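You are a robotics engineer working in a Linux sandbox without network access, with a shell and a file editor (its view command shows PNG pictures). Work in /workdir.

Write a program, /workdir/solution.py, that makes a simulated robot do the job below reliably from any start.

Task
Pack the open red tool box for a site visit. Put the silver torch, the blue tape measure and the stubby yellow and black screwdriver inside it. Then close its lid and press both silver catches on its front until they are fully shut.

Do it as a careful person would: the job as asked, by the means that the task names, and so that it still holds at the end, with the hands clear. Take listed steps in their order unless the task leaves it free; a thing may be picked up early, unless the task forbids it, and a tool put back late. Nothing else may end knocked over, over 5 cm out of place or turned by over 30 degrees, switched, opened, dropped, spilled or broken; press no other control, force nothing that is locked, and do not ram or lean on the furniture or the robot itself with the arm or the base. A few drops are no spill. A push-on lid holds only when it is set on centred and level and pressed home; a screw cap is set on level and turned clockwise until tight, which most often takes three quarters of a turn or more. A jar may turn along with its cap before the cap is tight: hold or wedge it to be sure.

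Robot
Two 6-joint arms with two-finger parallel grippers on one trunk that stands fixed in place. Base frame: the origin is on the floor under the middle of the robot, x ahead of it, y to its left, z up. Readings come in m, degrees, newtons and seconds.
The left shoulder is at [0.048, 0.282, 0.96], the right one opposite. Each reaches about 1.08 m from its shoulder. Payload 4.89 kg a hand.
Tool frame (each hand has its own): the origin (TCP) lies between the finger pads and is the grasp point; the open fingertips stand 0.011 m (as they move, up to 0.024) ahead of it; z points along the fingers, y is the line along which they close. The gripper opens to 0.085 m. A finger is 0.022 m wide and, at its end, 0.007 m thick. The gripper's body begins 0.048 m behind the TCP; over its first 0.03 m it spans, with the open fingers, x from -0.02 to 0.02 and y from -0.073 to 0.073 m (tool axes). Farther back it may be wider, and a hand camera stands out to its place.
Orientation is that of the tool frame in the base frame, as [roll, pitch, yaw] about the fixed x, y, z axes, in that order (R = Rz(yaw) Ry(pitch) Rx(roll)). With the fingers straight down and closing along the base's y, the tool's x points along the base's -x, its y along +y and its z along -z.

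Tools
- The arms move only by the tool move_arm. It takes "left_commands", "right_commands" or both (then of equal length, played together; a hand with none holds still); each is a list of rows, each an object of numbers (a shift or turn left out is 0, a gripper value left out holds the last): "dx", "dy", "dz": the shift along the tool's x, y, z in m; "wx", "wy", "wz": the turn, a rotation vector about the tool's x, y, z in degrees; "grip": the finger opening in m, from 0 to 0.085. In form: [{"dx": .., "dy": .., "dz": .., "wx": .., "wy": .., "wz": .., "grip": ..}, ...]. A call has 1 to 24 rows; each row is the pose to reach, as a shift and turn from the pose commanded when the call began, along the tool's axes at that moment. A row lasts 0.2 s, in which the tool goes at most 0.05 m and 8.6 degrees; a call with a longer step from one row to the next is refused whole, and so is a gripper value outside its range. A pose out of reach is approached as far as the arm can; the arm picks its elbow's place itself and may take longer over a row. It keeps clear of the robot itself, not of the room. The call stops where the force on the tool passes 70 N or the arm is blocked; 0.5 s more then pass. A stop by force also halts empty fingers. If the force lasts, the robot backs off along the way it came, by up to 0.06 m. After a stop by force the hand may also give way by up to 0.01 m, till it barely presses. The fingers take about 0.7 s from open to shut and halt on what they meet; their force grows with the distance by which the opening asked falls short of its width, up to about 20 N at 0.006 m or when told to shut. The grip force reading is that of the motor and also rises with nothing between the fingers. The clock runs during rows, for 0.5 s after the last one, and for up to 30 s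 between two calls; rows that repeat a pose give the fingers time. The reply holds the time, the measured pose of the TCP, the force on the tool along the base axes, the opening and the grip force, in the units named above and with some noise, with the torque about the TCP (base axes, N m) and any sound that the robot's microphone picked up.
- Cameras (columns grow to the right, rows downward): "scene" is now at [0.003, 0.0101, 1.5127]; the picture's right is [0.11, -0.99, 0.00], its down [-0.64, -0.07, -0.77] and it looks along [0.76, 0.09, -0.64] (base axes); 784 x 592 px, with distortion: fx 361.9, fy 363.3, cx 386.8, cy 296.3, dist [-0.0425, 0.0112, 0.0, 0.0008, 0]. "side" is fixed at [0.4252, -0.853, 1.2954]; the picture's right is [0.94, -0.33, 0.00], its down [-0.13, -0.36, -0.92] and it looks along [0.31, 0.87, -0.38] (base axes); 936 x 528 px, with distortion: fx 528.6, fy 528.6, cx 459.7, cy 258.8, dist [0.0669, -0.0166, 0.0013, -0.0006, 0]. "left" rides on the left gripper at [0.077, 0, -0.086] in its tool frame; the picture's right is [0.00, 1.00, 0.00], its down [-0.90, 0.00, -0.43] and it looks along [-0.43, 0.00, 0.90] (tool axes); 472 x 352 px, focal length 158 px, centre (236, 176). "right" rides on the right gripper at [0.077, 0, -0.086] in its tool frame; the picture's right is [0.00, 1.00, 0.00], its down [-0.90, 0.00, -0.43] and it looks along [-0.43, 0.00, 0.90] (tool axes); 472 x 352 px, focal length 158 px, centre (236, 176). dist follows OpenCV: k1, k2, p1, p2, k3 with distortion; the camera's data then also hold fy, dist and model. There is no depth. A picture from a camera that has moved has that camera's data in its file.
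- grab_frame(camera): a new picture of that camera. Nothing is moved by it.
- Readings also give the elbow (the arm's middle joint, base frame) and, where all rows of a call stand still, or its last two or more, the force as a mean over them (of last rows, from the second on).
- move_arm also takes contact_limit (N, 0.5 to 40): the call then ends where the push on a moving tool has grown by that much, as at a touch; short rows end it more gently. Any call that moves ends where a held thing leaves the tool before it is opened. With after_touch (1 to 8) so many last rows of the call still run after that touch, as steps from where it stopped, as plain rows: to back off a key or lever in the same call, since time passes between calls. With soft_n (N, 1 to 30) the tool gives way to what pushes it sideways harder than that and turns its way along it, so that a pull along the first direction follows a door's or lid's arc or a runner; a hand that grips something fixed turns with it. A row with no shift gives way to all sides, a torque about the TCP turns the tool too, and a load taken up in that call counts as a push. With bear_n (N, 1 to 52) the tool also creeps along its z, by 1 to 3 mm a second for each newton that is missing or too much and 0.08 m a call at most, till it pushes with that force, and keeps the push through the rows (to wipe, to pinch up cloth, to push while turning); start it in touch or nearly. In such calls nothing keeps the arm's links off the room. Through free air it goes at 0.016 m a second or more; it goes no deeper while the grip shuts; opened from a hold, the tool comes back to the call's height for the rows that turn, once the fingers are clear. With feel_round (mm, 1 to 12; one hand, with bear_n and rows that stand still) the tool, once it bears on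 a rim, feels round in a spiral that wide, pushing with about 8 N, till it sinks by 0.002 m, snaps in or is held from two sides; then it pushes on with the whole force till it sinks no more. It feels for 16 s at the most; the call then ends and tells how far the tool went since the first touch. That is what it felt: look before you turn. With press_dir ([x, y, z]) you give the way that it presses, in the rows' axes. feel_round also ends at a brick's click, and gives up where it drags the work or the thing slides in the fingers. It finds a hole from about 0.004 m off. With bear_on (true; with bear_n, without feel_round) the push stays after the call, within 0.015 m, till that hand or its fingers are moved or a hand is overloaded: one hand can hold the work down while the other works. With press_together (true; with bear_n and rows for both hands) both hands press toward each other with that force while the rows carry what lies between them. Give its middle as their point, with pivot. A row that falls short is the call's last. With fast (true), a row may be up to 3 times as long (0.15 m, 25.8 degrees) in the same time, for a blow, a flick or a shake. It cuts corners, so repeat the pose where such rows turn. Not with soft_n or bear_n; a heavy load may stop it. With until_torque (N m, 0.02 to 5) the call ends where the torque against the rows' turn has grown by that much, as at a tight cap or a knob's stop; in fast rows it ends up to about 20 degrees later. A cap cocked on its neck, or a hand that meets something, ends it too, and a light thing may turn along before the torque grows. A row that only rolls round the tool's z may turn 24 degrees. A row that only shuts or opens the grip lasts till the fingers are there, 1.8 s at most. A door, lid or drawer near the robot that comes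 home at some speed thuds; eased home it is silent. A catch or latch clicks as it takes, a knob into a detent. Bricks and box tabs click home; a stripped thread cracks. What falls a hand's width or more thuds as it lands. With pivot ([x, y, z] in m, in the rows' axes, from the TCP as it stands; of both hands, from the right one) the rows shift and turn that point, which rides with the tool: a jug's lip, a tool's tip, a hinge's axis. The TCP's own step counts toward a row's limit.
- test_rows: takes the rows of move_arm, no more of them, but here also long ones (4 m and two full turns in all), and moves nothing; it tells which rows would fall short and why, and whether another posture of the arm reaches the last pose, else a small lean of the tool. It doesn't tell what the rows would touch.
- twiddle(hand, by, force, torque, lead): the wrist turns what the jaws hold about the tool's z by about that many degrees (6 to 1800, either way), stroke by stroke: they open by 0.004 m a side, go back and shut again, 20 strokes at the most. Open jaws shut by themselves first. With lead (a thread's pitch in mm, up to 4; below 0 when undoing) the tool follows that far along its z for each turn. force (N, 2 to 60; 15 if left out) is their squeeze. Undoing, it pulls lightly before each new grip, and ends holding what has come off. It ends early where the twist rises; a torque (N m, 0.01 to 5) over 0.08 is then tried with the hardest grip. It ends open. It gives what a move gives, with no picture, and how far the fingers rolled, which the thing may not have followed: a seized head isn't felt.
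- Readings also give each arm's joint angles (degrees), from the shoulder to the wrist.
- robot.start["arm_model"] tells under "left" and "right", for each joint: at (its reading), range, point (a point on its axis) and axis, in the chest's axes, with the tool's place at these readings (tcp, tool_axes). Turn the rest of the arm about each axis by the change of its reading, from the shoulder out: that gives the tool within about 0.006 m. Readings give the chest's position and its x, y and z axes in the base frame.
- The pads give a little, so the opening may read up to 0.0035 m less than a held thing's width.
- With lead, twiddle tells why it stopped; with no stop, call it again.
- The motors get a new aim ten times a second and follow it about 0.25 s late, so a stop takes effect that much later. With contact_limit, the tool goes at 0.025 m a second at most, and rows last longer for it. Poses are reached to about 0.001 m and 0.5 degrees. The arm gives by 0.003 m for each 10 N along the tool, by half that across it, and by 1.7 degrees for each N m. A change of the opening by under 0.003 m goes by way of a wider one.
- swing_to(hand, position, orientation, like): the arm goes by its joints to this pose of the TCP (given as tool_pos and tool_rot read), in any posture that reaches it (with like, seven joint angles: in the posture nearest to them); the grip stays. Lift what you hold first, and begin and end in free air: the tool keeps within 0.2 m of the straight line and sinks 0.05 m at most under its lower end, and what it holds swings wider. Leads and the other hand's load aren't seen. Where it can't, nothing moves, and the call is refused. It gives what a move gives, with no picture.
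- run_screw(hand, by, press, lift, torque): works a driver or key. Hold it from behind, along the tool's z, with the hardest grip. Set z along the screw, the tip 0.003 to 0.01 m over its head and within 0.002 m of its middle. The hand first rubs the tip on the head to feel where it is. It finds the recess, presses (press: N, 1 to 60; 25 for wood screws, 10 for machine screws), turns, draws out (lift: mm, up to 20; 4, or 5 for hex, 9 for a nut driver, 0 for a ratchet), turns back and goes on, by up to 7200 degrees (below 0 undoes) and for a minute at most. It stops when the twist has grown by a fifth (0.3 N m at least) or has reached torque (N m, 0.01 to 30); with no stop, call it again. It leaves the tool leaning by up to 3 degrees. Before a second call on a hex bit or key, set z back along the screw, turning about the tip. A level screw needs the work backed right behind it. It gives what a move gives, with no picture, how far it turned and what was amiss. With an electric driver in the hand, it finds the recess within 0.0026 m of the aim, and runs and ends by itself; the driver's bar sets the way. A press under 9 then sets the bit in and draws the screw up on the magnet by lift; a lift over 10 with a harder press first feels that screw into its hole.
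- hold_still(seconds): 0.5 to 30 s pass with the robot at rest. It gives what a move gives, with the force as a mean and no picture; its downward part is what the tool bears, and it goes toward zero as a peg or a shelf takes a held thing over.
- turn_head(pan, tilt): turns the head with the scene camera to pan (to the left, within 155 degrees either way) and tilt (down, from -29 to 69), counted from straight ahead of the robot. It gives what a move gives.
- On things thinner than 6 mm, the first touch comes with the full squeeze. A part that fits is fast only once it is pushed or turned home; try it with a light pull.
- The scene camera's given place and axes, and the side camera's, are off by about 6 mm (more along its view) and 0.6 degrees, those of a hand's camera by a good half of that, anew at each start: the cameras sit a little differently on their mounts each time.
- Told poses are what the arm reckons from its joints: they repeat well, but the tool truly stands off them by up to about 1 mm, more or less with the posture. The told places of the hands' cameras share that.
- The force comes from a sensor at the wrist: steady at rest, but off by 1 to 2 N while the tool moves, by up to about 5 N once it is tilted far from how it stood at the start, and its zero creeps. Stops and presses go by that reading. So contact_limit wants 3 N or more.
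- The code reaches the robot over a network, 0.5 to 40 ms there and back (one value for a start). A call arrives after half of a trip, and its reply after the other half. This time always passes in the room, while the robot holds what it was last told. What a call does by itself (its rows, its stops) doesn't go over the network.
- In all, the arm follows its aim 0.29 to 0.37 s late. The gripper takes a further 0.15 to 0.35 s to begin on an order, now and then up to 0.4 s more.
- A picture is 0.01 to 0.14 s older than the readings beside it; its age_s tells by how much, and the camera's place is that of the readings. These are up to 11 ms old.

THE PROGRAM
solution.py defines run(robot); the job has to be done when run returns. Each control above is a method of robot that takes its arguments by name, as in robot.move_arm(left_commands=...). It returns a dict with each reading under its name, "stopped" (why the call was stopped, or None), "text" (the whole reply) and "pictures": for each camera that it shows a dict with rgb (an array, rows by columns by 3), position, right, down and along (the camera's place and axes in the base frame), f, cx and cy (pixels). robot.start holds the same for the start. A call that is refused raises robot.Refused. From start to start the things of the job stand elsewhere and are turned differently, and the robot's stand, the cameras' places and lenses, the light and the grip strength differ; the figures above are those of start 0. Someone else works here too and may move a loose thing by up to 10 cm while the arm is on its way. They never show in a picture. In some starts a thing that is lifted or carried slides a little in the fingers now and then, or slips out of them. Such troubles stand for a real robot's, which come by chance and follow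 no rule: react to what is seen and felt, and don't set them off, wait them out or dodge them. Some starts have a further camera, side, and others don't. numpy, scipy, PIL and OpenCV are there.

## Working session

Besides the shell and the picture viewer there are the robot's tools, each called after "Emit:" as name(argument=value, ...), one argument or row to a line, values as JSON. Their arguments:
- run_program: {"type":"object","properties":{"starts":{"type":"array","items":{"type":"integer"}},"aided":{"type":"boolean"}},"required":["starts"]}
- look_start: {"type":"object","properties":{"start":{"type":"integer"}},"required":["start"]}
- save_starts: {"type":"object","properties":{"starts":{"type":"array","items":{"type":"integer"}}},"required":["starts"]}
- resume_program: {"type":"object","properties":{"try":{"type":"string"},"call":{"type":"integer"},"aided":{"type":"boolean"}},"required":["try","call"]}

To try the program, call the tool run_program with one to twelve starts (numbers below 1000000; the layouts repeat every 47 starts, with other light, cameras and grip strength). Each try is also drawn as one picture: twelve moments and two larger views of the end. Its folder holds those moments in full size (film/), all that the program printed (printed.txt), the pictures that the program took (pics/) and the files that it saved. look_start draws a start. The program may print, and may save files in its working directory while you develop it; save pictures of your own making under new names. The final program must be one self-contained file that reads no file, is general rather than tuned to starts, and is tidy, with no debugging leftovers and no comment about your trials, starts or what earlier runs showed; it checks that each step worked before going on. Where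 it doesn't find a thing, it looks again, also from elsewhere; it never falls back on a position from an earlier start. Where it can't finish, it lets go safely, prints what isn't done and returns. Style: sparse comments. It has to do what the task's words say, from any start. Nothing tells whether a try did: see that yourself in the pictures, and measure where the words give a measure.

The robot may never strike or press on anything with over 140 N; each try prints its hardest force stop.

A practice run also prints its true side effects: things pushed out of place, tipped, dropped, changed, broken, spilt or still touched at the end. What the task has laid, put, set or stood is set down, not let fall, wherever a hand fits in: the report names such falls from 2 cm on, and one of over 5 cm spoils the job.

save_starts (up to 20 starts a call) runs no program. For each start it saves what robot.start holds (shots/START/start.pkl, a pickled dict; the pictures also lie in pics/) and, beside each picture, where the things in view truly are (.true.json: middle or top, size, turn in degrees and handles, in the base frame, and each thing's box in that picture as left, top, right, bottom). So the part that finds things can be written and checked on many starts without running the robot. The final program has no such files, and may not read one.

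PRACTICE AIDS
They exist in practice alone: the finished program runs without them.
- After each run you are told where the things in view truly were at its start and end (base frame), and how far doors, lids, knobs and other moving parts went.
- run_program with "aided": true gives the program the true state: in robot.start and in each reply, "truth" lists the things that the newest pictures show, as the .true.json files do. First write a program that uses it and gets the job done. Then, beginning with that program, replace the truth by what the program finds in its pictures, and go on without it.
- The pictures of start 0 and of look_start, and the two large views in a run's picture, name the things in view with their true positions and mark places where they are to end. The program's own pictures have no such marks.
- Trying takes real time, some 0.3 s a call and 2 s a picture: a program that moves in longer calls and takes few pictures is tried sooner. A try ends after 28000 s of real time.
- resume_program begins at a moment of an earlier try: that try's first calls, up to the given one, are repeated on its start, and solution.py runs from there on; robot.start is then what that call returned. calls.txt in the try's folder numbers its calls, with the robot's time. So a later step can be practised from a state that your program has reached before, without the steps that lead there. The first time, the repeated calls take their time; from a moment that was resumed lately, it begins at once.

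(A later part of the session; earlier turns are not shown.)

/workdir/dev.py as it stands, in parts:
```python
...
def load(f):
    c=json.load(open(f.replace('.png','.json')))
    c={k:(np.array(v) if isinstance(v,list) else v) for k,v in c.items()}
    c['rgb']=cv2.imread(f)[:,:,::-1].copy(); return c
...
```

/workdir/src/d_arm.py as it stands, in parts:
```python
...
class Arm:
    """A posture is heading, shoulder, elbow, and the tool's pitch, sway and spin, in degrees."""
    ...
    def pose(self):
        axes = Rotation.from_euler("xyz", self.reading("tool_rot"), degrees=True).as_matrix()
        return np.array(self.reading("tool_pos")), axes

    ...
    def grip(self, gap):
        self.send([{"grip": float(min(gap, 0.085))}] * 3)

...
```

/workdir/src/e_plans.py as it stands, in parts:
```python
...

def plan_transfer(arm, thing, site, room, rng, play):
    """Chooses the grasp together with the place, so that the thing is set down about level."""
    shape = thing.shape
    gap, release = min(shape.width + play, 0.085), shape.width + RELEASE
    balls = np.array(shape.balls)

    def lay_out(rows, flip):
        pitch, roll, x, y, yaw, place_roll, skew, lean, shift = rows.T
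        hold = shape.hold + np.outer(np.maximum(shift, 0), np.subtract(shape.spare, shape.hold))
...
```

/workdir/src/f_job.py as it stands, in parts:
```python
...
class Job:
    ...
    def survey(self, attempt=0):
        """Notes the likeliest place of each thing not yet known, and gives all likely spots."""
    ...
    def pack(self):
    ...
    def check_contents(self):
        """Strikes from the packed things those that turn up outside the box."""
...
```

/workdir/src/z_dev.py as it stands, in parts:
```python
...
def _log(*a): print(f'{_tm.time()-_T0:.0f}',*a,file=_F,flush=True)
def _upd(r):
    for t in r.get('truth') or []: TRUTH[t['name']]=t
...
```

```bash
cd /workdir && cat build.py && cat > src/z_fault.py <<'E'

_dropped=set(); _follow=Arm.follow
def _fault(arm,poses,step=0.04,settle=0,**o):
    global _frng
    if '_frng' not in globals(): _frng=np.random.default_rng(int(abs(arm.robot.start['left_tool_pos'][0])*1e5)+int(arm.robot.start['pictures']['scene']['rgb'].sum()%1000))
    if arm.holding and step==0.048 and len(arm.load)*1000+round(arm.load[0,3]*1e3) not in _dropped:
        _dropped.add(len(arm.load)*1000+round(arm.load[0,3]*1e3))
        k=max(1,int(len(poses)*_frng.uniform(0.05,1)))
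        _follow(arm,poses[:k],step); _log('FAULT drop',k,len(poses),arm.pose[0]*1e3)
        arm.grip(arm.gap+0.012); arm.grip(0)
        return False
    return _follow(arm,poses,step,settle,**o)
Arm.follow=_fault
def _do(job):
    _upd(job.robot.start); job.survey(); job.pack(); job.check_contents(); job.pack()
Job.do=_do
E
python3 build.py dev fault
```

```text
import sys
parts=['a_geom','b_boxvis','c_things','c2_bench','d_arm','e_plans','f_job']
def src(extra=()): return ''.join(open(f'/workdir/src/{n}.py').read() for n in parts+['z_'+e for e in extra])
if __name__=='__main__':
    s=src(sys.argv[1:]); compile(s,'solution.py','exec'); open('/workdir/solution.py','w').write(s); print(len(s.splitlines()),'lines')
1533 lines
```

Emit:
run_program(
  starts=[0,8,10,12,14,22,24,28],
  aided=true,
)

```text
start 0: the program ran to its end; ended at 289 s after 146 calls; force stops 0; side effects: tape measure was dropped, not set down; tape measure was let fall 20 cm into its place; picture: runs/020_start0/film.png
truly, at the start (base frame, m): torch middle [0.788, -0.33, 0.732], turned 135.0 degrees; tool box middle [0.803, 0.0, 0.777], turned -90.0 degrees; tape measure middle [0.653, -0.279, 0.743], turned -44.0 degrees; stubby screwdriver middle [0.828, 0.489, 0.726], turned -60.0 degrees; tool box lid middle [0.954, 0.0, 0.942], turned to 105.0 degrees (shut 0.0, open 105.0); left tool box catch middle [0.667, 0.12, 0.812], turned to 70.0 degrees (shut 0.0, open 70.0); right tool box catch middle [0.667, -0.12, 0.812], turned to 70.0 degrees (shut 0.0, open 70.0)
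truly, at the end (base frame, m): torch middle [0.778, 0.023, 0.73], turned -74.0 degrees; tool box middle [0.803, 0.0, 0.777], turned -90.0 degrees; tape measure middle [0.796, -0.121, 0.73], turned -66.0 degrees; stubby screwdriver middle [0.832, 0.06, 0.73], turned -92.0 degrees; tool box lid middle [0.954, 0.0, 0.942], turned to 105.0 degrees (shut 0.0, open 105.0); left tool box catch middle [0.667, 0.12, 0.812], turned to 70.0 degrees (shut 0.0, open 70.0); right tool box catch middle [0.667, -0.12, 0.812], turned to 70.0 degrees (shut 0.0, open 70.0)
truly, parts that move: tool box lid turns from 0 (shut) to 105 (open) degrees: 105 at the start, 105 to 105 on the way, 105 at the end; left tool box catch turns from 0 (shut) to 70 (open) degrees: 70 at the start, 70 to 70 on the way, 70 at the end; right tool box catch turns from 0 (shut) to 70 (open) degrees: 70 at the start, 70 to 70 on the way, 70 at the end; vice handle turns from 0 (shut) to -360 (open) degrees: -0.7 at the start, -0.7 to -0.7 on the way, -0.7 at the end; sliding vice jaw slides from -78 (shut) to 32 (open) mm: 0 at the start, 0 to 0 on the way, 0 at the end; emergency stop button slides from 0 (shut) to 8 (open) mm: 0 at the start, 0 to 0 on the way, 0 at the end; speed dial turns from 0 (shut) to 260 (open) degrees: 0 at the start, 0 to 0 on the way, 0 at the end; run switch turns from 0 (shut) to 70 (open) degrees: 0 at the start, 0 to 0 on the way, 0 at the end
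the grip missed the torch
the right arm did not arrive (None)
the right arm did not arrive (None)
the left arm did not arrive (None)
Not done: close the lid, shut catch 1, shut catch 2

start 8: the program ran to its end; ended at 251 s after 136 calls; force stops 0; side effects: none; picture: runs/020_start8/film.png
truly, at the start (base frame, m): torch middle [0.651, -0.215, 0.732], turned -62.0 degrees; tool box middle [0.762, 0.11, 0.777], turned -153.0 degrees; tape measure middle [0.821, -0.432, 0.743], turned -97.0 degrees; stubby screwdriver middle [0.685, 0.481, 0.726], turned 7.0 degrees; tool box lid middle [0.831, -0.024, 0.942], turned to 105.0 degrees (shut 0.0, open 105.0); left tool box catch middle [0.806, 0.286, 0.812], turned to 70.0 degrees (shut 0.0, open 70.0); right tool box catch middle [0.593, 0.175, 0.812], turned to 70.0 degrees (shut 0.0, open 70.0)
truly, at the end (base frame, m): torch middle [0.811, 0.126, 0.733], turned -71.0 degrees; tool box middle [0.762, 0.11, 0.777], turned -153.0 degrees; tape measure middle [0.667, 0.042, 0.73], turned 78.0 degrees; stubby screwdriver middle [0.899, 0.149, 0.723], turned -20.0 degrees; tool box lid middle [0.831, -0.024, 0.942], turned to 105.0 degrees (shut 0.0, open 105.0); left tool box catch middle [0.806, 0.286, 0.812], turned to 70.0 degrees (shut 0.0, open 70.0); right tool box catch middle [0.593, 0.176, 0.812], turned to 70.0 degrees (shut 0.0, open 70.0)
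truly, parts that move: tool box lid turns from 0 (shut) to 105 (open) degrees: 105 at the start, 105 to 105 on the way, 105 at the end; left tool box catch turns from 0 (shut) to 70 (open) degrees: 70 at the start, 70 to 70 on the way, 70 at the end; right tool box catch turns from 0 (shut) to 70 (open) degrees: 70 at the start, 70 to 70 on the way, 70 at the end; vice handle turns from 0 (shut) to -360 (open) degrees: -0.7 at the start, -0.7 to -0.7 on the way, -0.7 at the end; sliding vice jaw slides from -78 (shut) to 32 (open) mm: 0 at the start, 0 to 0 on the way, 0 at the end; spindle collet turns from 0 (shut) to 360 (open) degrees: 0 at the start, 0 to 0 on the way, 0 at the end; emergency stop button slides from 0 (shut) to 8 (open) mm: 0 at the start, 0 to 0 on the way, 0 at the end; speed dial turns from 0 (shut) to 260 (open) degrees: 0 at the start, 0 to 0 on the way, 0 at the end
the right arm did not arrive (None)
the right arm did not arrive (None)
the left arm did not arrive (None)
Not done: close the lid, shut catch 1, shut catch 2

start 10: the program ran to its end; ended at 574 s after 236 calls; force stops 0; side effects: tape measure was dropped, not set down; tape measure was let fall 21 cm into its place; picture: runs/020_start10/film.png
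truly, at the start (base frame, m): torch middle [0.796, -0.434, 0.732], turned 83.0 degrees; tool box middle [0.723, 0.023, 0.777], turned 97.0 degrees; tape measure middle [0.671, -0.508, 0.743], turned 26.0 degrees; stubby screwdriver middle [0.756, 0.601, 0.726], turned -172.0 degrees; tool box lid middle [0.573, 0.004, 0.942], turned to 105.0 degrees (shut 0.0, open 105.0); left tool box catch middle [0.873, -0.079, 0.812], turned to 70.0 degrees (shut 0.0, open 70.0); right tool box catch middle [0.843, 0.159, 0.812], turned to 70.0 degrees (shut 0.0, open 70.0)
truly, at the end (base frame, m): torch middle [0.707, 0.011, 0.736], turned 127.0 degrees; tool box middle [0.723, 0.023, 0.777], turned 97.0 degrees; tape measure middle [0.757, -0.212, 0.726], turned -47.0 degrees; stubby screwdriver middle [0.717, 0.166, 0.728], turned 56.0 degrees; tool box lid middle [0.573, 0.004, 0.942], turned to 105.0 degrees (shut 0.0, open 105.0); left tool box catch middle [0.873, -0.079, 0.812], turned to 70.0 degrees (shut 0.0, open 70.0); right tool box catch middle [0.843, 0.159, 0.812], turned to 70.0 degrees (shut 0.0, open 70.0)
truly, parts that move: tool box lid turns from 0 (shut) to 105 (open) degrees: 105 at the start, 105 to 105 on the way, 105 at the end; left tool box catch turns from 0 (shut) to 70 (open) degrees: 70 at the start, 70 to 70 on the way, 70 at the end; right tool box catch turns from 0 (shut) to 70 (open) degrees: 70 at the start, 70 to 70 on the way, 70 at the end; vice handle turns from 0 (shut) to -360 (open) degrees: -0.7 at the start, -0.7 to -0.7 on the way, -0.7 at the end; sliding vice jaw slides from -78 (shut) to 32 (open) mm: 0 at the start, 0 to 0 on the way, 0 at the end; emergency stop button slides from 0 (shut) to 8 (open) mm: 0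 at the start, 0 to 0 on the way, 0 at the end; speed dial turns from 0 (shut) to 260 (open) degrees: 0 at the start, 0 to 0 on the way, 0 at the end; run switch turns from 0 (shut) to 70 (open) degrees: 0 at the start, 0 to 0 on the way, 0 at the end
the right arm did not arrive (None)
the right arm did not arrive (None)
found no safe way to move the tape measure
the left arm did not arrive (None)
found no safe way to move the tape measure
found no safe way to move the tape measure
found no safe way to move the tape measure
found no safe way to move the tape measure
found no safe way to move the tape measure
found no safe way to move the tape measure
gave up on the tape measure
Not done: pack the tape measure, close the lid, shut catch 1, shut catch 2

start 12: the program ran to its end; ended at 1113 s after 447 calls; force stops 0; side effects: stubby screwdriver on the floor; picture: runs/020_start12/film.png
truly, at the start (base frame, m): torch middle [0.704, -0.279, 0.732], turned 58.0 degrees; tool box middle [0.814, 0.028, 0.777], turned 171.0 degrees; tape measure middle [0.797, -0.423, 0.743], turned 65.0 degrees; stubby screwdriver middle [0.83, 0.36, 0.726], turned 79.0 degrees; tool box lid middle [0.789, -0.121, 0.942], turned to 105.0 degrees (shut 0.0, open 105.0); left tool box catch middle [0.955, 0.142, 0.812], turned to 70.0 degrees (shut 0.0, open 70.0); right tool box catch middle [0.718, 0.182, 0.812], turned to 70.0 degrees (shut 0.0, open 70.0)
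truly, at the end (base frame, m): torch middle [0.819, 0.031, 0.73], turned 29.0 degrees; tool box middle [0.814, 0.028, 0.777], turned 171.0 degrees; tape measure middle [0.936, -0.015, 0.73], turned 60.0 degrees; stubby screwdriver middle [0.63, 0.584, 0.016], turned 55.0 degrees; tool box lid middle [0.789, -0.121, 0.942], turned to 105.0 degrees (shut 0.0, open 105.0); left tool box catch middle [0.955, 0.142, 0.812], turned to 70.0 degrees (shut 0.0, open 70.0); right tool box catch middle [0.718, 0.182, 0.812], turned to 70.0 degrees (shut 0.0, open 70.0)
truly, parts that move: tool box lid turns from 0 (shut) to 105 (open) degrees: 105 at the start, 105 to 105 on the way, 105 at the end; left tool box catch turns from 0 (shut) to 70 (open) degrees: 70 at the start, 70 to 70 on the way, 70 at the end; right tool box catch turns from 0 (shut) to 70 (open) degrees: 70 at the start, 70 to 70 on the way, 70 at the end; vice handle turns from 0 (shut) to -360 (open) degrees: -0.7 at the start, -0.7 to -0.7 on the way, -0.7 at the end; emergency stop button slides from 0 (shut) to 8 (open) mm: 0 at the start, 0 to 0 on the way, 0 at the end; spindle collet turns from 0 (shut) to 360 (open) degrees: 0 at the start, 0 to 0 on the way, 0 at the end; sliding vice jaw slides from -78 (shut) to 32 (open) mm: 0 at the start, 0 to 0 on the way, 0 at the end; speed dial turns from 0 (shut) to 260 (open) degrees: 0 at the start, 0 to 0 on the way, 0 at the end
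found no safe way to move the torch
the torch has moved
the right arm did not arrive (None)
the tape measure has moved
found no safe way to move the screwdriver
found no safe way to move the screwdriver
the right arm did not arrive (None)
the tape measure has moved
the grip missed the tape measure
found no safe way to move the screwdriver
the fingers met something above the screwdriver
the grip missed the tape measure
the grip missed the tape measure
the left arm did not arrive (None)
the screwdriver is nowhere to be seen
found no safe way to move the tape measure
gave up on the screwdriver
Not done: pack the screwdriver, close the lid, shut catch 1, shut catch 2

start 14: the program ran to its end; ended at 495 s after 254 calls; force stops 0; side effects: tape measure was dropped, not set down; tape measure was let fall 16 cm into its place; picture: runs/020_start14/film.png
truly, at the start (base frame, m): torch middle [0.736, -0.402, 0.732], turned -66.0 degrees; tool box middle [0.78, 0.081, 0.777], turned -10.0 degrees; tape measure middle [0.642, -0.492, 0.743], turned -92.0 degrees; stubby screwdriver middle [0.744, 0.425, 0.726], turned -139.0 degrees; tool box lid middle [0.805, 0.23, 0.942], turned to 105.0 degrees (shut 0.0, open 105.0); left tool box catch middle [0.639, -0.033, 0.812], turned to 70.0 degrees (shut 0.0, open 70.0); right tool box catch middle [0.876, -0.073, 0.812], turned to 70.0 degrees (shut 0.0, open 70.0)
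truly, at the end (base frame, m): torch middle [0.774, 0.093, 0.73], turned 136.0 degrees; tool box middle [0.78, 0.081, 0.777], turned -10.0 degrees; tape measure middle [0.856, 0.13, 0.748], turned -82.0 degrees; stubby screwdriver middle [0.659, 0.117, 0.73], turned 139.0 degrees; tool box lid middle [0.805, 0.23, 0.942], turned to 105.0 degrees (shut 0.0, open 105.0); left tool box catch middle [0.639, -0.033, 0.812], turned to 70.0 degrees (shut 0.0, open 70.0); right tool box catch middle [0.876, -0.073, 0.812], turned to 70.0 degrees (shut 0.0, open 70.0)
truly, parts that move: tool box lid turns from 0 (shut) to 105 (open) degrees: 105 at the start, 105 to 105 on the way, 105 at the end; left tool box catch turns from 0 (shut) to 70 (open) degrees: 70 at the start, 70 to 70 on the way, 70 at the end; right tool box catch turns from 0 (shut) to 70 (open) degrees: 70 at the start, 70 to 70 on the way, 70 at the end; vice handle turns from 0 (shut) to -360 (open) degrees: -0.7 at the start, -0.7 to -0.7 on the way, -0.7 at the end; sliding vice jaw slides from -78 (shut) to 32 (open) mm: 0 at the start, 0 to 0 on the way, 0 at the end; spindle collet turns from 0 (shut) to 360 (open) degrees: 0 at the start, 0 to 0 on the way, 0 at the end; emergency stop button slides from 0 (shut) to 8 (open) mm: 0 at the start, 0 to 0 on the way, 0 at the end; speed dial turns from 0 (shut) to 260 (open) degrees: 0 at the start, 0 to 0 on the way, 0 at the end
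the right arm did not arrive (None)
the right arm did not arrive (None)
the left arm did not arrive (None)
Not done: close the lid, shut catch 1, shut catch 2

start 22: the program ran to its end; ended at 279 s after 140 calls; force stops 0; side effects: stubby screwdriver was dropped, not set down; stubby screwdriver was let fall 38 cm into its place; picture: runs/020_start22/film.png
truly, at the start (base frame, m): torch middle [0.663, -0.244, 0.732], turned 169.0 degrees; tool box middle [0.706, 0.08, 0.777], turned 16.0 degrees; tape measure middle [0.601, -0.473, 0.743], turned 125.0 degrees; stubby screwdriver middle [0.769, 0.35, 0.726], turned 127.0 degrees; tool box lid middle [0.664, 0.225, 0.942], turned to 105.0 degrees (shut 0.0, open 105.0); left tool box catch middle [0.628, -0.084, 0.812], turned to 70.0 degrees (shut 0.0, open 70.0); right tool box catch middle [0.859, -0.017, 0.812], turned to 70.0 degrees (shut 0.0, open 70.0)
truly, at the end (base frame, m): torch middle [0.712, 0.061, 0.735], turned 178.0 degrees; tool box middle [0.706, 0.08, 0.777], turned 16.0 degrees; tape measure middle [0.567, 0.082, 0.747], turned -28.0 degrees; stubby screwdriver middle [0.868, 0.074, 0.723], turned -131.0 degrees; tool box lid middle [0.664, 0.225, 0.942], turned to 105.0 degrees (shut 0.0, open 105.0); left tool box catch middle [0.628, -0.084, 0.812], turned to 70.0 degrees (shut 0.0, open 70.0); right tool box catch middle [0.859, -0.017, 0.812], turned to 70.0 degrees (shut 0.0, open 70.0)
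truly, parts that move: tool box lid turns from 0 (shut) to 105 (open) degrees: 105 at the start, 105 to 105 on the way, 105 at the end; left tool box catch turns from 0 (shut) to 70 (open) degrees: 70 at the start, 70 to 70 on the way, 70 at the end; right tool box catch turns from 0 (shut) to 70 (open) degrees: 70 at the start, 70 to 70 on the way, 70 at the end; vice handle turns from 0 (shut) to -360 (open) degrees: -0.7 at the start, -0.7 to -0.7 on the way, -0.7 at the end; sliding vice jaw slides from -78 (shut) to 32 (open) mm: 0 at the start, 0 to 0 on the way, 0 at the end; emergency stop button slides from 0 (shut) to 8 (open) mm: 0 at the start, 0 to 0 on the way, 0 at the end; spindle collet turns from 0 (shut) to 360 (open) degrees: 0 at the start, 0 to 0 on the way, 0 at the end; speed dial turns from 0 (shut) to 260 (open) degrees: 0 at the start, 0 to 0 on the way, 0 at the end
the right arm did not arrive (None)
the right arm did not arrive (None)
the left arm did not arrive (None)
Not done: close the lid, shut catch 1, shut catch 2

start 24: the program ran to its end; ended at 285 s after 145 calls; force stops 0; side effects: tape measure was dropped, not set down; tape measure was let fall 15 cm into its place; picture: runs/020_start24/film.png
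truly, at the start (base frame, m): torch middle [0.774, -0.189, 0.732], turned -175.0 degrees; tool box middle [0.774, 0.103, 0.777], turned 90.0 degrees; tape measure middle [0.672, -0.289, 0.743], turned -171.0 degrees; stubby screwdriver middle [0.651, 0.447, 0.726], turned 13.0 degrees; tool box lid middle [0.623, 0.102, 0.942], turned to 105.0 degrees (shut 0.0, open 105.0); left tool box catch middle [0.91, -0.017, 0.812], turned to 70.0 degrees (shut 0.0, open 70.0); right tool box catch middle [0.91, 0.223, 0.812], turned to 70.0 degrees (shut 0.0, open 70.0)
truly, at the end (base frame, m): torch middle [0.762, 0.101, 0.733], turned -125.0 degrees; tool box middle [0.774, 0.103, 0.777], turned 90.0 degrees; tape measure middle [0.79, -0.032, 0.748], turned 106.0 degrees; stubby screwdriver middle [0.738, 0.21, 0.723], turned -135.0 degrees; tool box lid middle [0.623, 0.102, 0.942], turned to 105.0 degrees (shut 0.0, open 105.0); left tool box catch middle [0.91, -0.017, 0.812], turned to 70.0 degrees (shut 0.0, open 70.0); right tool box catch middle [0.91, 0.223, 0.812], turned to 70.0 degrees (shut 0.0, open 70.0)
truly, parts that move: tool box lid turns from 0 (shut) to 105 (open) degrees: 105 at the start, 105 to 105 on the way, 105 at the end; left tool box catch turns from 0 (shut) to 70 (open) degrees: 70 at the start, 70 to 70 on the way, 70 at the end; right tool box catch turns from 0 (shut) to 70 (open) degrees: 70 at the start, 70 to 70 on the way, 70 at the end; vice handle turns from 0 (shut) to -360 (open) degrees: -0.7 at the start, -0.7 to -0.7 on the way, -0.7 at the end; sliding vice jaw slides from -78 (shut) to 32 (open) mm: 0 at the start, 0 to 0 on the way, 0 at the end; spindle collet turns from 0 (shut) to 360 (open) degrees: 0 at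 the start, 0 to 0 on the way, 0 at the end; emergency stop button slides from 0 (shut) to 8 (open) mm: 0 at the start, 0 to 0 on the way, 0 at the end; speed dial turns from 0 (shut) to 260 (open) degrees: 0 at the start, 0 to 0 on the way, 0 at the end
the torch has moved
the right arm did not arrive (None)
the right arm did not arrive (None)
the left arm did not arrive (None)
Not done: close the lid, shut catch 1, shut catch 2

start 28: the program ran to its end; ended at 260 s after 130 calls; force stops 0; side effects: torch was dropped, not set down; stubby screwdriver was dropped, not set down; torch was let fall 17 cm into its place; stubby screwdriver was let fall 18 cm into its place; picture: runs/020_start28/film.png
truly, at the start (base frame, m): torch middle [0.633, -0.359, 0.732], turned 160.0 degrees; tool box middle [0.669, 0.145, 0.777], turned 88.0 degrees; tape measure middle [0.77, -0.32, 0.743], turned 155.0 degrees; stubby screwdriver middle [0.72, 0.641, 0.726], turned 103.0 degrees; tool box lid middle [0.518, 0.15, 0.942], turned to 105.0 degrees (shut 0.0, open 105.0); left tool box catch middle [0.801, 0.02, 0.812], turned to 70.0 degrees (shut 0.0, open 70.0); right tool box catch middle [0.809, 0.26, 0.812], turned to 70.0 degrees (shut 0.0, open 70.0)
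truly, at the end (base frame, m): torch middle [0.717, 0.034, 0.734], turned 79.0 degrees; tool box middle [0.669, 0.145, 0.777], turned 88.0 degrees; tape measure middle [0.628, 0.036, 0.73], turned -42.0 degrees; stubby screwdriver middle [0.697, 0.251, 0.723], turned -64.0 degrees; tool box lid middle [0.518, 0.15, 0.942], turned to 105.0 degrees (shut 0.0, open 105.0); left tool box catch middle [0.801, 0.02, 0.812], turned to 70.0 degrees (shut 0.0, open 70.0); right tool box catch middle [0.809, 0.26, 0.812], turned to 70.0 degrees (shut 0.0, open 70.0)
truly, parts that move: tool box lid turns from 0 (shut) to 105 (open) degrees: 105 at the start, 105 to 105 on the way, 105 at the end; left tool box catch turns from 0 (shut) to 70 (open) degrees: 70 at the start, 70 to 70 on the way, 70 at the end; right tool box catch turns from 0 (shut) to 70 (open) degrees: 70 at the start, 70 to 70 on the way, 70 at the end; vice handle turns from 0 (shut) to -360 (open) degrees: -0.7 at the start, -0.7 to -0.7 on the way, -0.7 at the end; sliding vice jaw slides from -78 (shut) to 32 (open) mm: 0 at the start, 0 to 0 on the way, 0 at the end; emergency stop button slides from 0 (shut) to 8 (open) mm: 0 at the start, 0 to 0 on the way, 0 at the end; speed dial turns from 0 (shut) to 260 (open) degrees: 0 at the start, 0 to 0 on the way, 0 at the end; run switch turns from 0 (shut) to 70 (open) degrees: 0 at the start, 0 to 0 on the way, 0 at the end
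the right arm did not arrive (None)
the right arm did not arrive (None)
the grip missed the tape measure
the left arm did not arrive (None)
Not done: close the lid, shut catch 1, shut catch 2
```

```bash
cd /workdir && grep FAULT runs/020*/log.txt
```

```text
runs/020_start0/log.txt:104 FAULT drop 5 20 [ 810.4 -350.2  896.6]
runs/020_start0/log.txt:137 FAULT drop 11 14 [ 781.  -156.9  942.8]
runs/020_start0/log.txt:205 FAULT drop 19 25 [818.2 203.9 913.2]
runs/020_start10/log.txt:55 FAULT drop 4 18 [ 814.9 -322.8  860.1]
runs/020_start10/log.txt:149 FAULT drop 13 21 [ 735.1 -270.2  943.6]
runs/020_start10/log.txt:313 FAULT drop 7 17 [776.7 402.6 864. ]
runs/020_start12/log.txt:169 FAULT drop 30 39 [777.2 134.2 995.9]
runs/020_start12/log.txt:501 FAULT drop 14 38 [ 745.4 -204.8 1125.2]
runs/020_start12/log.txt:1089 FAULT drop 6 13 [792.  212.8 920.4]
runs/020_start14/log.txt:48 FAULT drop 5 20 [ 802.6 -295.9  863.5]
runs/020_start14/log.txt:163 FAULT drop 26 27 [883.   29.4 923.4]
runs/020_start14/log.txt:373 FAULT drop 4 27 [762.7 420.8 930.7]
runs/020_start22/log.txt:47 FAULT drop 12 22 [715.1 -71.1 924.5]
runs/020_start22/log.txt:170 FAULT drop 1 22 [ 604.5 -431.5  843.1]
runs/020_start22/log.txt:312 FAULT drop 16 35 [ 804.7  214.  1116.1]
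runs/020_start24/log.txt:119 FAULT drop 1 15 [ 785.1 -176.5  844.5]
runs/020_start24/log.txt:155 FAULT drop 11 14 [781.2 -76.1 930.7]
runs/020_start24/log.txt:224 FAULT drop 1 11 [667.  431.  836.6]
runs/020_start28/log.txt:57 FAULT drop 17 20 [707.3  67.1 913.9]
runs/020_start28/log.txt:124 FAULT drop 5 17 [ 757.6 -207.3  898.2]
runs/020_start28/log.txt:223 FAULT drop 11 13 [680.  302.6 915.1]
runs/020_start8/log.txt:52 FAULT drop 27 39 [ 705.6  -27.5 1157.4]
runs/020_start8/log.txt:138 FAULT drop 5 29 [ 842.4 -317.4  933.6]
runs/020_start8/log.txt:238 FAULT drop 2 16 [734.4 466.1 848.5]
```

```bash
cd /workdir && awk '/== seek/{n=$4} /find /{ if ($3==n) print; next} /plan_tr|TROUB|FAULT|==|seen/{print} / 0.0 t /{print}' runs/020_start12/log.txt | sed -e "s/\['\(.\)', '.', '.'\]/\1/; s/plan_transfer/pt/; s/tape measure/tape/g; s/screwdriver/sd/g" | cut -c1-170 | awk '/ pt /{printf "%s%s ", substr($3,1,1),$4; next} /==/{next} {print}' | head -90
```

```text
24 find torch r pic 7 [(0.56, 0.04, [714.0, -274.0], 238), (0.53, 0.04, [707.0, -283.0], 240)] ([0.704, -0.279, 0.732], 58.0, 0)
25 seen {'tape', 'torch'} clutter 1862
r121.8 l118.1 r113.3 l0.0 r123.9 l117.2 r125.9 l0.0 66 TROUBLE found no safe way to move the torch
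80 find torch r pic 17 [(0.58, 0.04, [712.0, -279.0], 57), (0.57, 0.04, [712.0, -276.0], 240)] ([0.704, -0.279, 0.732], 58.0, 0)
81 seen {'torch'} clutter 2213
r122.3 l118.5 r12.5 l0.0 113 find torch ['r'] pic 21 [(0.49, 0.04, [701.0, -299.0], 60)] ([0.704, -0.279, 0.732], 58.0, 0)
113 TROUBLE the torch has moved
128 find tape r pic 25 [(0.6, 0.067, [798.0, -420.0], 63), (0.13, 0.036, [809.0, -416.0], 288)] ([0.797, -0.423, 0.743], 65.0, 1)
129 seen {'tape'} clutter 3358
r123.6 l138.1 r3.6 l0.5 154 find tape ['r'] pic 29 [(0.41, 0.067, [802.0, -415.0], 63)] ([0.797, -0.423, 0.743], 65.0, 1)
159   mv r 3  0.0 t 105 [ 797. -422.  754.] gap 32.1 23.5 F [-0.3, 0.1, 1.0] [105.0, 70.0, 70.0]  
169 FAULT drop 30 39 [777.2 134.2 995.9]
171   mv r 3  0.0 t 117 [777. 134. 996.] gap 0.0 19.6 F [-0.3, -0.4, 0.2] [105.0, 70.0, 70.0]  
171 TROUBLE the right arm did not arrive (None)
172   mv r 3  0.0 t 118 [777. 134. 996.] gap 0.0 19.2 F [-0.2, -0.3, 0.0] [105.0, 70.0, 70.0]  
190 find tape l pic 33 [(0.41, 0.036, [892.0, 344.0], 285), (0.34, 0.067, [925.0, 330.0], 417)] ([0.893, 0.348, 0.726], 117.0, 90)
190 seen {'tape', 'sd'} clutter 3981
205 find tape l pic 37 [(0.38, 0.067, [864.0, 353.0], 32), (0.34, 0.067, [926.0, 334.0], 540)] ([0.893, 0.348, 0.726], 117.0, 90)
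205 seen {'tape', 'sd'} clutter 6816
l12.0 r242.3 l134.4 r138.1 242 find tape ['l'] pic 41 [(0.37, 0.036, [890.0, 346.0], 303), (0.35, 0.067, [874.0, 343.0], 339)] ([0.893, 0.348, 0.726], 117.0, 90)
242 TROUBLE the tape has moved
261 find sd l pic 45 [(0.63, 0.033, [830.0, 360.0], 441), (0.62, 0.033, [829.0, 360.0], 81)] ([0.83, 0.36, 0.726], 79.0, 0)
261 seen {'tape', 'sd'} clutter 7387
l119.2 r259.5 l240.9 r121.4 l119.3 r257.2 l240.9 r126.0 353 TROUBLE found no safe way to move the sd
370 find sd l pic 55 [(0.67, 0.033, [832.0, 363.0], 440), (0.66, 0.033, [832.0, 362.0], 78)] ([0.83, 0.36, 0.726], 79.0, 0)
370 seen {'tape', 'sd'} clutter 8337
l119.4 r248.7 l240.7 r123.6 l119.5 r253.3 l241.1 r122.7 441 TROUBLE found no safe way to move the sd
456 find torch r pic 65 [(0.56, 0.04, [711.0, -279.0], 420), (0.55, 0.04, [712.0, -279.0], 60)] ([0.704, -0.279, 0.732], 58.0, 0)
456 seen {'torch'} clutter 9013
r125.0 l118.6 r10.4 l0.0 494 find torch ['r'] pic 69 [(0.49, 0.04, [712.0, -271.0], 240)] ([0.704, -0.279, 0.732], 58.0, 0)
497   mv r 3  0.0 t 311 [ 716. -277.  744.] gap 29.2 23.3 F [-0.8, 0.7, 2.8] [105.0, 70.0, 70.0]  
501 FAULT drop 14 38 [ 745.4 -204.8 1125.2]
503   mv r 3  0.0 t 320 [ 745. -205. 1125.] gap 0.0 18.0 F [-0.1, -0.1, -0.3] [105.0, 70.0, 70.0]  
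503 TROUBLE the right arm did not arrive (None)
504   mv r 3  0.0 t 321 [ 745. -205. 1125.] gap 0.0 17.6 F [-0.1, 0.0, -0.3] [105.0, 70.0, 70.0]  
513 find torch r pic 73 [(0.63, 0.04, [800.0, -283.0], 254), (0.63, 0.04, [800.0, -281.0], 255)] ([0.794, -0.281, 0.725], -104.0, 174)
513 seen {'torch'} clutter 9046
522 find torch r pic 77 [(0.64, 0.04, [799.0, -281.0], 255), (0.64, 0.04, [799.0, -283.0], 255)] ([0.794, -0.281, 0.725], -104.0, 174)
523 seen {'torch'} clutter 9634
r122.6 l186.1 r125.9 l0.0 r121.7 l186.1 r126.0 l0.0 r120.8 l186.1 r5.5 l0.2 613 find torch ['r'] pic 87 [(0.61, 0.04, [800.0, -281.0], 255)] ([0.794, -0.281, 0.725], -104.0, 174)
617   mv r 3  0.0 t 406 [ 798. -285.  740.] gap 29.7 24.0 F [0.3, 0.0, 0.8] [105.0, 70.0, 70.0]  
636 find torch ['r'] pic 90 [(0.59, 0.04, [756.0, 336.0], 266), (0.53, 0.04, [756.0, 332.0], 452)] ([0.752, 0.336, 0.725], -94.0, 174)
650 find torch l pic 94 [(0.74, 0.04, [758.0, 339.0], 267), (0.74, 0.04, [757.0, 336.0], 267)] ([0.752, 0.336, 0.725], -94.0, 174)
651 seen {'sd', 'tape', 'torch'} clutter 10510
l4.8 663 find torch ['l'] pic 95 [(0.72, 0.04, [757.0, 328.0], 90)] ([0.752, 0.336, 0.725], -94.0, 174)
667   mv l 3  0.0 t 464 [752. 343. 744.] gap 28.4 23.9 F [0.1, -0.1, 0.1] [105.0, 70.0, 70.0]  
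687 find torch ['l'] pic 98 [(0.6, 0.04, [821.0, 32.0], 24), (0.58, 0.04, [817.0, 34.0], 26)] ([0.819, 0.031, 0.73], 29.0, 143)
698 find tape l pic 102 [(0.35, 0.067, [864.0, 351.0], 33), (0.34, 0.067, [925.0, 341.0], 196)] ([0.893, 0.348, 0.726], 117.0, 90)
698 seen {'tape', 'sd'} clutter 11228
l11.8 r250.0 l133.7 r134.7 731 find tape ['l'] pic 106 [(0.37, 0.036, [892.0, 347.0], 297), (0.34, 0.067, [876.0, 344.0], 342)] ([0.893, 0.348, 0.726], 117.0, 90)
731 TROUBLE the tape has moved
742 find tape l pic 110 [(0.36, 0.067, [863.0, 349.0], 38), (0.34, 0.036, [891.0, 348.0], 303)] ([0.893, 0.348, 0.726], 117.0, 90)
742 seen {'tape', 'sd'} clutter 11488
l12.4 r245.2 l132.1 r126.4 776 find tape ['l'] pic 114 [(0.36, 0.036, [892.0, 345.0], 558), (0.34, 0.067, [875.0, 342.0], 345)] ([0.893, 0.348, 0.726], 117.0, 90)
779   mv l 3  0.0 t 575 [863. 348. 772.] gap 0.0 19.1 F [0.8, -1.1, 0.6] [105.0, 70.0, 70.0]  
781 TROUBLE the grip missed the tape
791 find sd l pic 118 [(0.63, 0.033, [831.0, 361.0], 81), (0.63, 0.033, [831.0, 361.0], 441)] ([0.83, 0.36, 0.726], 79.0, 0)
791 seen {'tape', 'sd'} clutter 11434
l120.2 r257.1 l129.4 r126.1 l119.8 r257.7 l127.4 r124.4 851 TROUBLE found no safe way to move the sd
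866 find sd l pic 128 [(0.66, 0.033, [831.0, 362.0], 441), (0.38, 0.033, [835.0, 363.0], 168)] ([0.83, 0.36, 0.726], 79.0, 0)
866 seen {'tape', 'sd'} clutter 12006
l120.5 r259.5 l127.4 r121.1 l120.3 r259.6 l241.6 r122.9 l0.3 943 find sd ['l'] pic 135 [(0.71, 0.033, [831.0, 362.0], 75)] ([0.83, 0.36, 0.726], 79.0, 0)
947 TROUBLE the fingers met something above the sd
958 find tape l pic 139 [(0.36, 0.067, [926.0, 340.0], 198), (0.35, 0.067, [863.0, 350.0], 30)] ([0.893, 0.348, 0.726], 117.0, 90)
959 seen {'tape', 'sd'} clutter 12583
l10.0 r249.5 l22.7 r132.3 996 find tape ['l'] pic 143 [(0.42, 0.036, [891.0, 346.0], 288), (0.41, 0.067, [924.0, 327.0], 45)] ([0.893, 0.348, 0.726], 117.0, 90)
1000   mv l 3  0.0 t 752 [926. 339. 768.] gap 0.0 14.3 F [0.0, -1.9, 7.9] [105.0, 70.0, 70.0]  
1002 TROUBLE the grip missed the tape
1013 find tape l pic 147 [(0.36, 0.067, [926.0, 335.0], 186), (0.32, 0.067, [867.0, 354.0], 24)] ([0.891, 0.348, 0.726], 109.0, 90)
1014 seen {'tape', 'sd'} clutter 12700
l10.7 r248.6 l21.6 r129.6 1050 find tape ['l'] pic 151 [(0.43, 0.036, [890.0, 346.0], 291), (0.39, 0.067, [900.0, 333.0], 198)] ([0.891, 0.348, 0.726], 109.0, 90)
1054   mv l 3  0.0 t 801 [925. 334. 768.] gap 0.0 19.4 F [0.2, -1.3, 0.2] [105.0, 70.0, 70.0]  
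1056 TROUBLE the grip missed the tape
1067 find sd l pic 155 [(0.7, 0.033, [831.0, 362.0], 438), (0.7, 0.033, [831.0, 362.0], 78)] ([0.83, 0.36, 0.726], 79.0, 0)
1067 seen {'tape', 'sd'} clutter 12842
l0.3 1082 find sd ['l'] pic 156 [(0.71, 0.033, [831.0, 361.0], 78)] ([0.83, 0.36, 0.726], 79.0, 0)
1086   mv l 3  0.0 t 832 [825. 340. 738.] gap 35.1 23.4 F [0.0, -0.8, 0.6] [105.0, 70.0, 70.0]  
1089 FAULT drop 6 13 [792.  212.8 920.4]
1091   mv l 3  0.0 t 839 [792. 213. 920.] gap 0.0 19.2 F [-0.5, 0.1, 0.1] [105.0, 70.0, 70.0] thud, thud 
1091 TROUBLE the left arm did not arrive (None)
1092   mv l 3  0.0 t 840 [792. 213. 920.] gap 0.0 19.6 F [-0.5, -0.2, -0.1] [105.0, 70.0, 70.0]  
1103 find sd l pic 160 [(0.11, 0.033, [969.0, 265.0], 285), (0.08, 0.033, [967.0, 254.0], 324)] ([0.63, 0.584, 0.016], 55.0, 0)
1103 seen {'torch'} clutter 13458
1112 find sd s pic 163 [(0.13, 0.033, [909.0, 695.0], 140), (0.13, 0.033, [913.0, 699.0], 510)] ([0.63, 0.584, 0.016], 55.0, 0)
1112 find sd ['s'] pic 163 [(0.11, 0.033, [910.0, 707.0], 504), (0.08, 0.033, [920.0, -690.0], 15)] ([0.63, 0.584, 0.016], 55.0, 0)
1123 find sd l pic 167 [(0.11, 0.033, [999.0, 203.0], 300)] ([0.63, 0.584, 0.016], 55.0, 0)
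1123 seen {'torch'} clutter 13459
1134 find sd l pic 171 [] ([0.63, 0.584, 0.016], 55.0, 0)
1134 seen {'tape'} clutter 13607
1151 find sd r pic 175 [] ([0.63, 0.584, 0.016], 55.0, 0)
```

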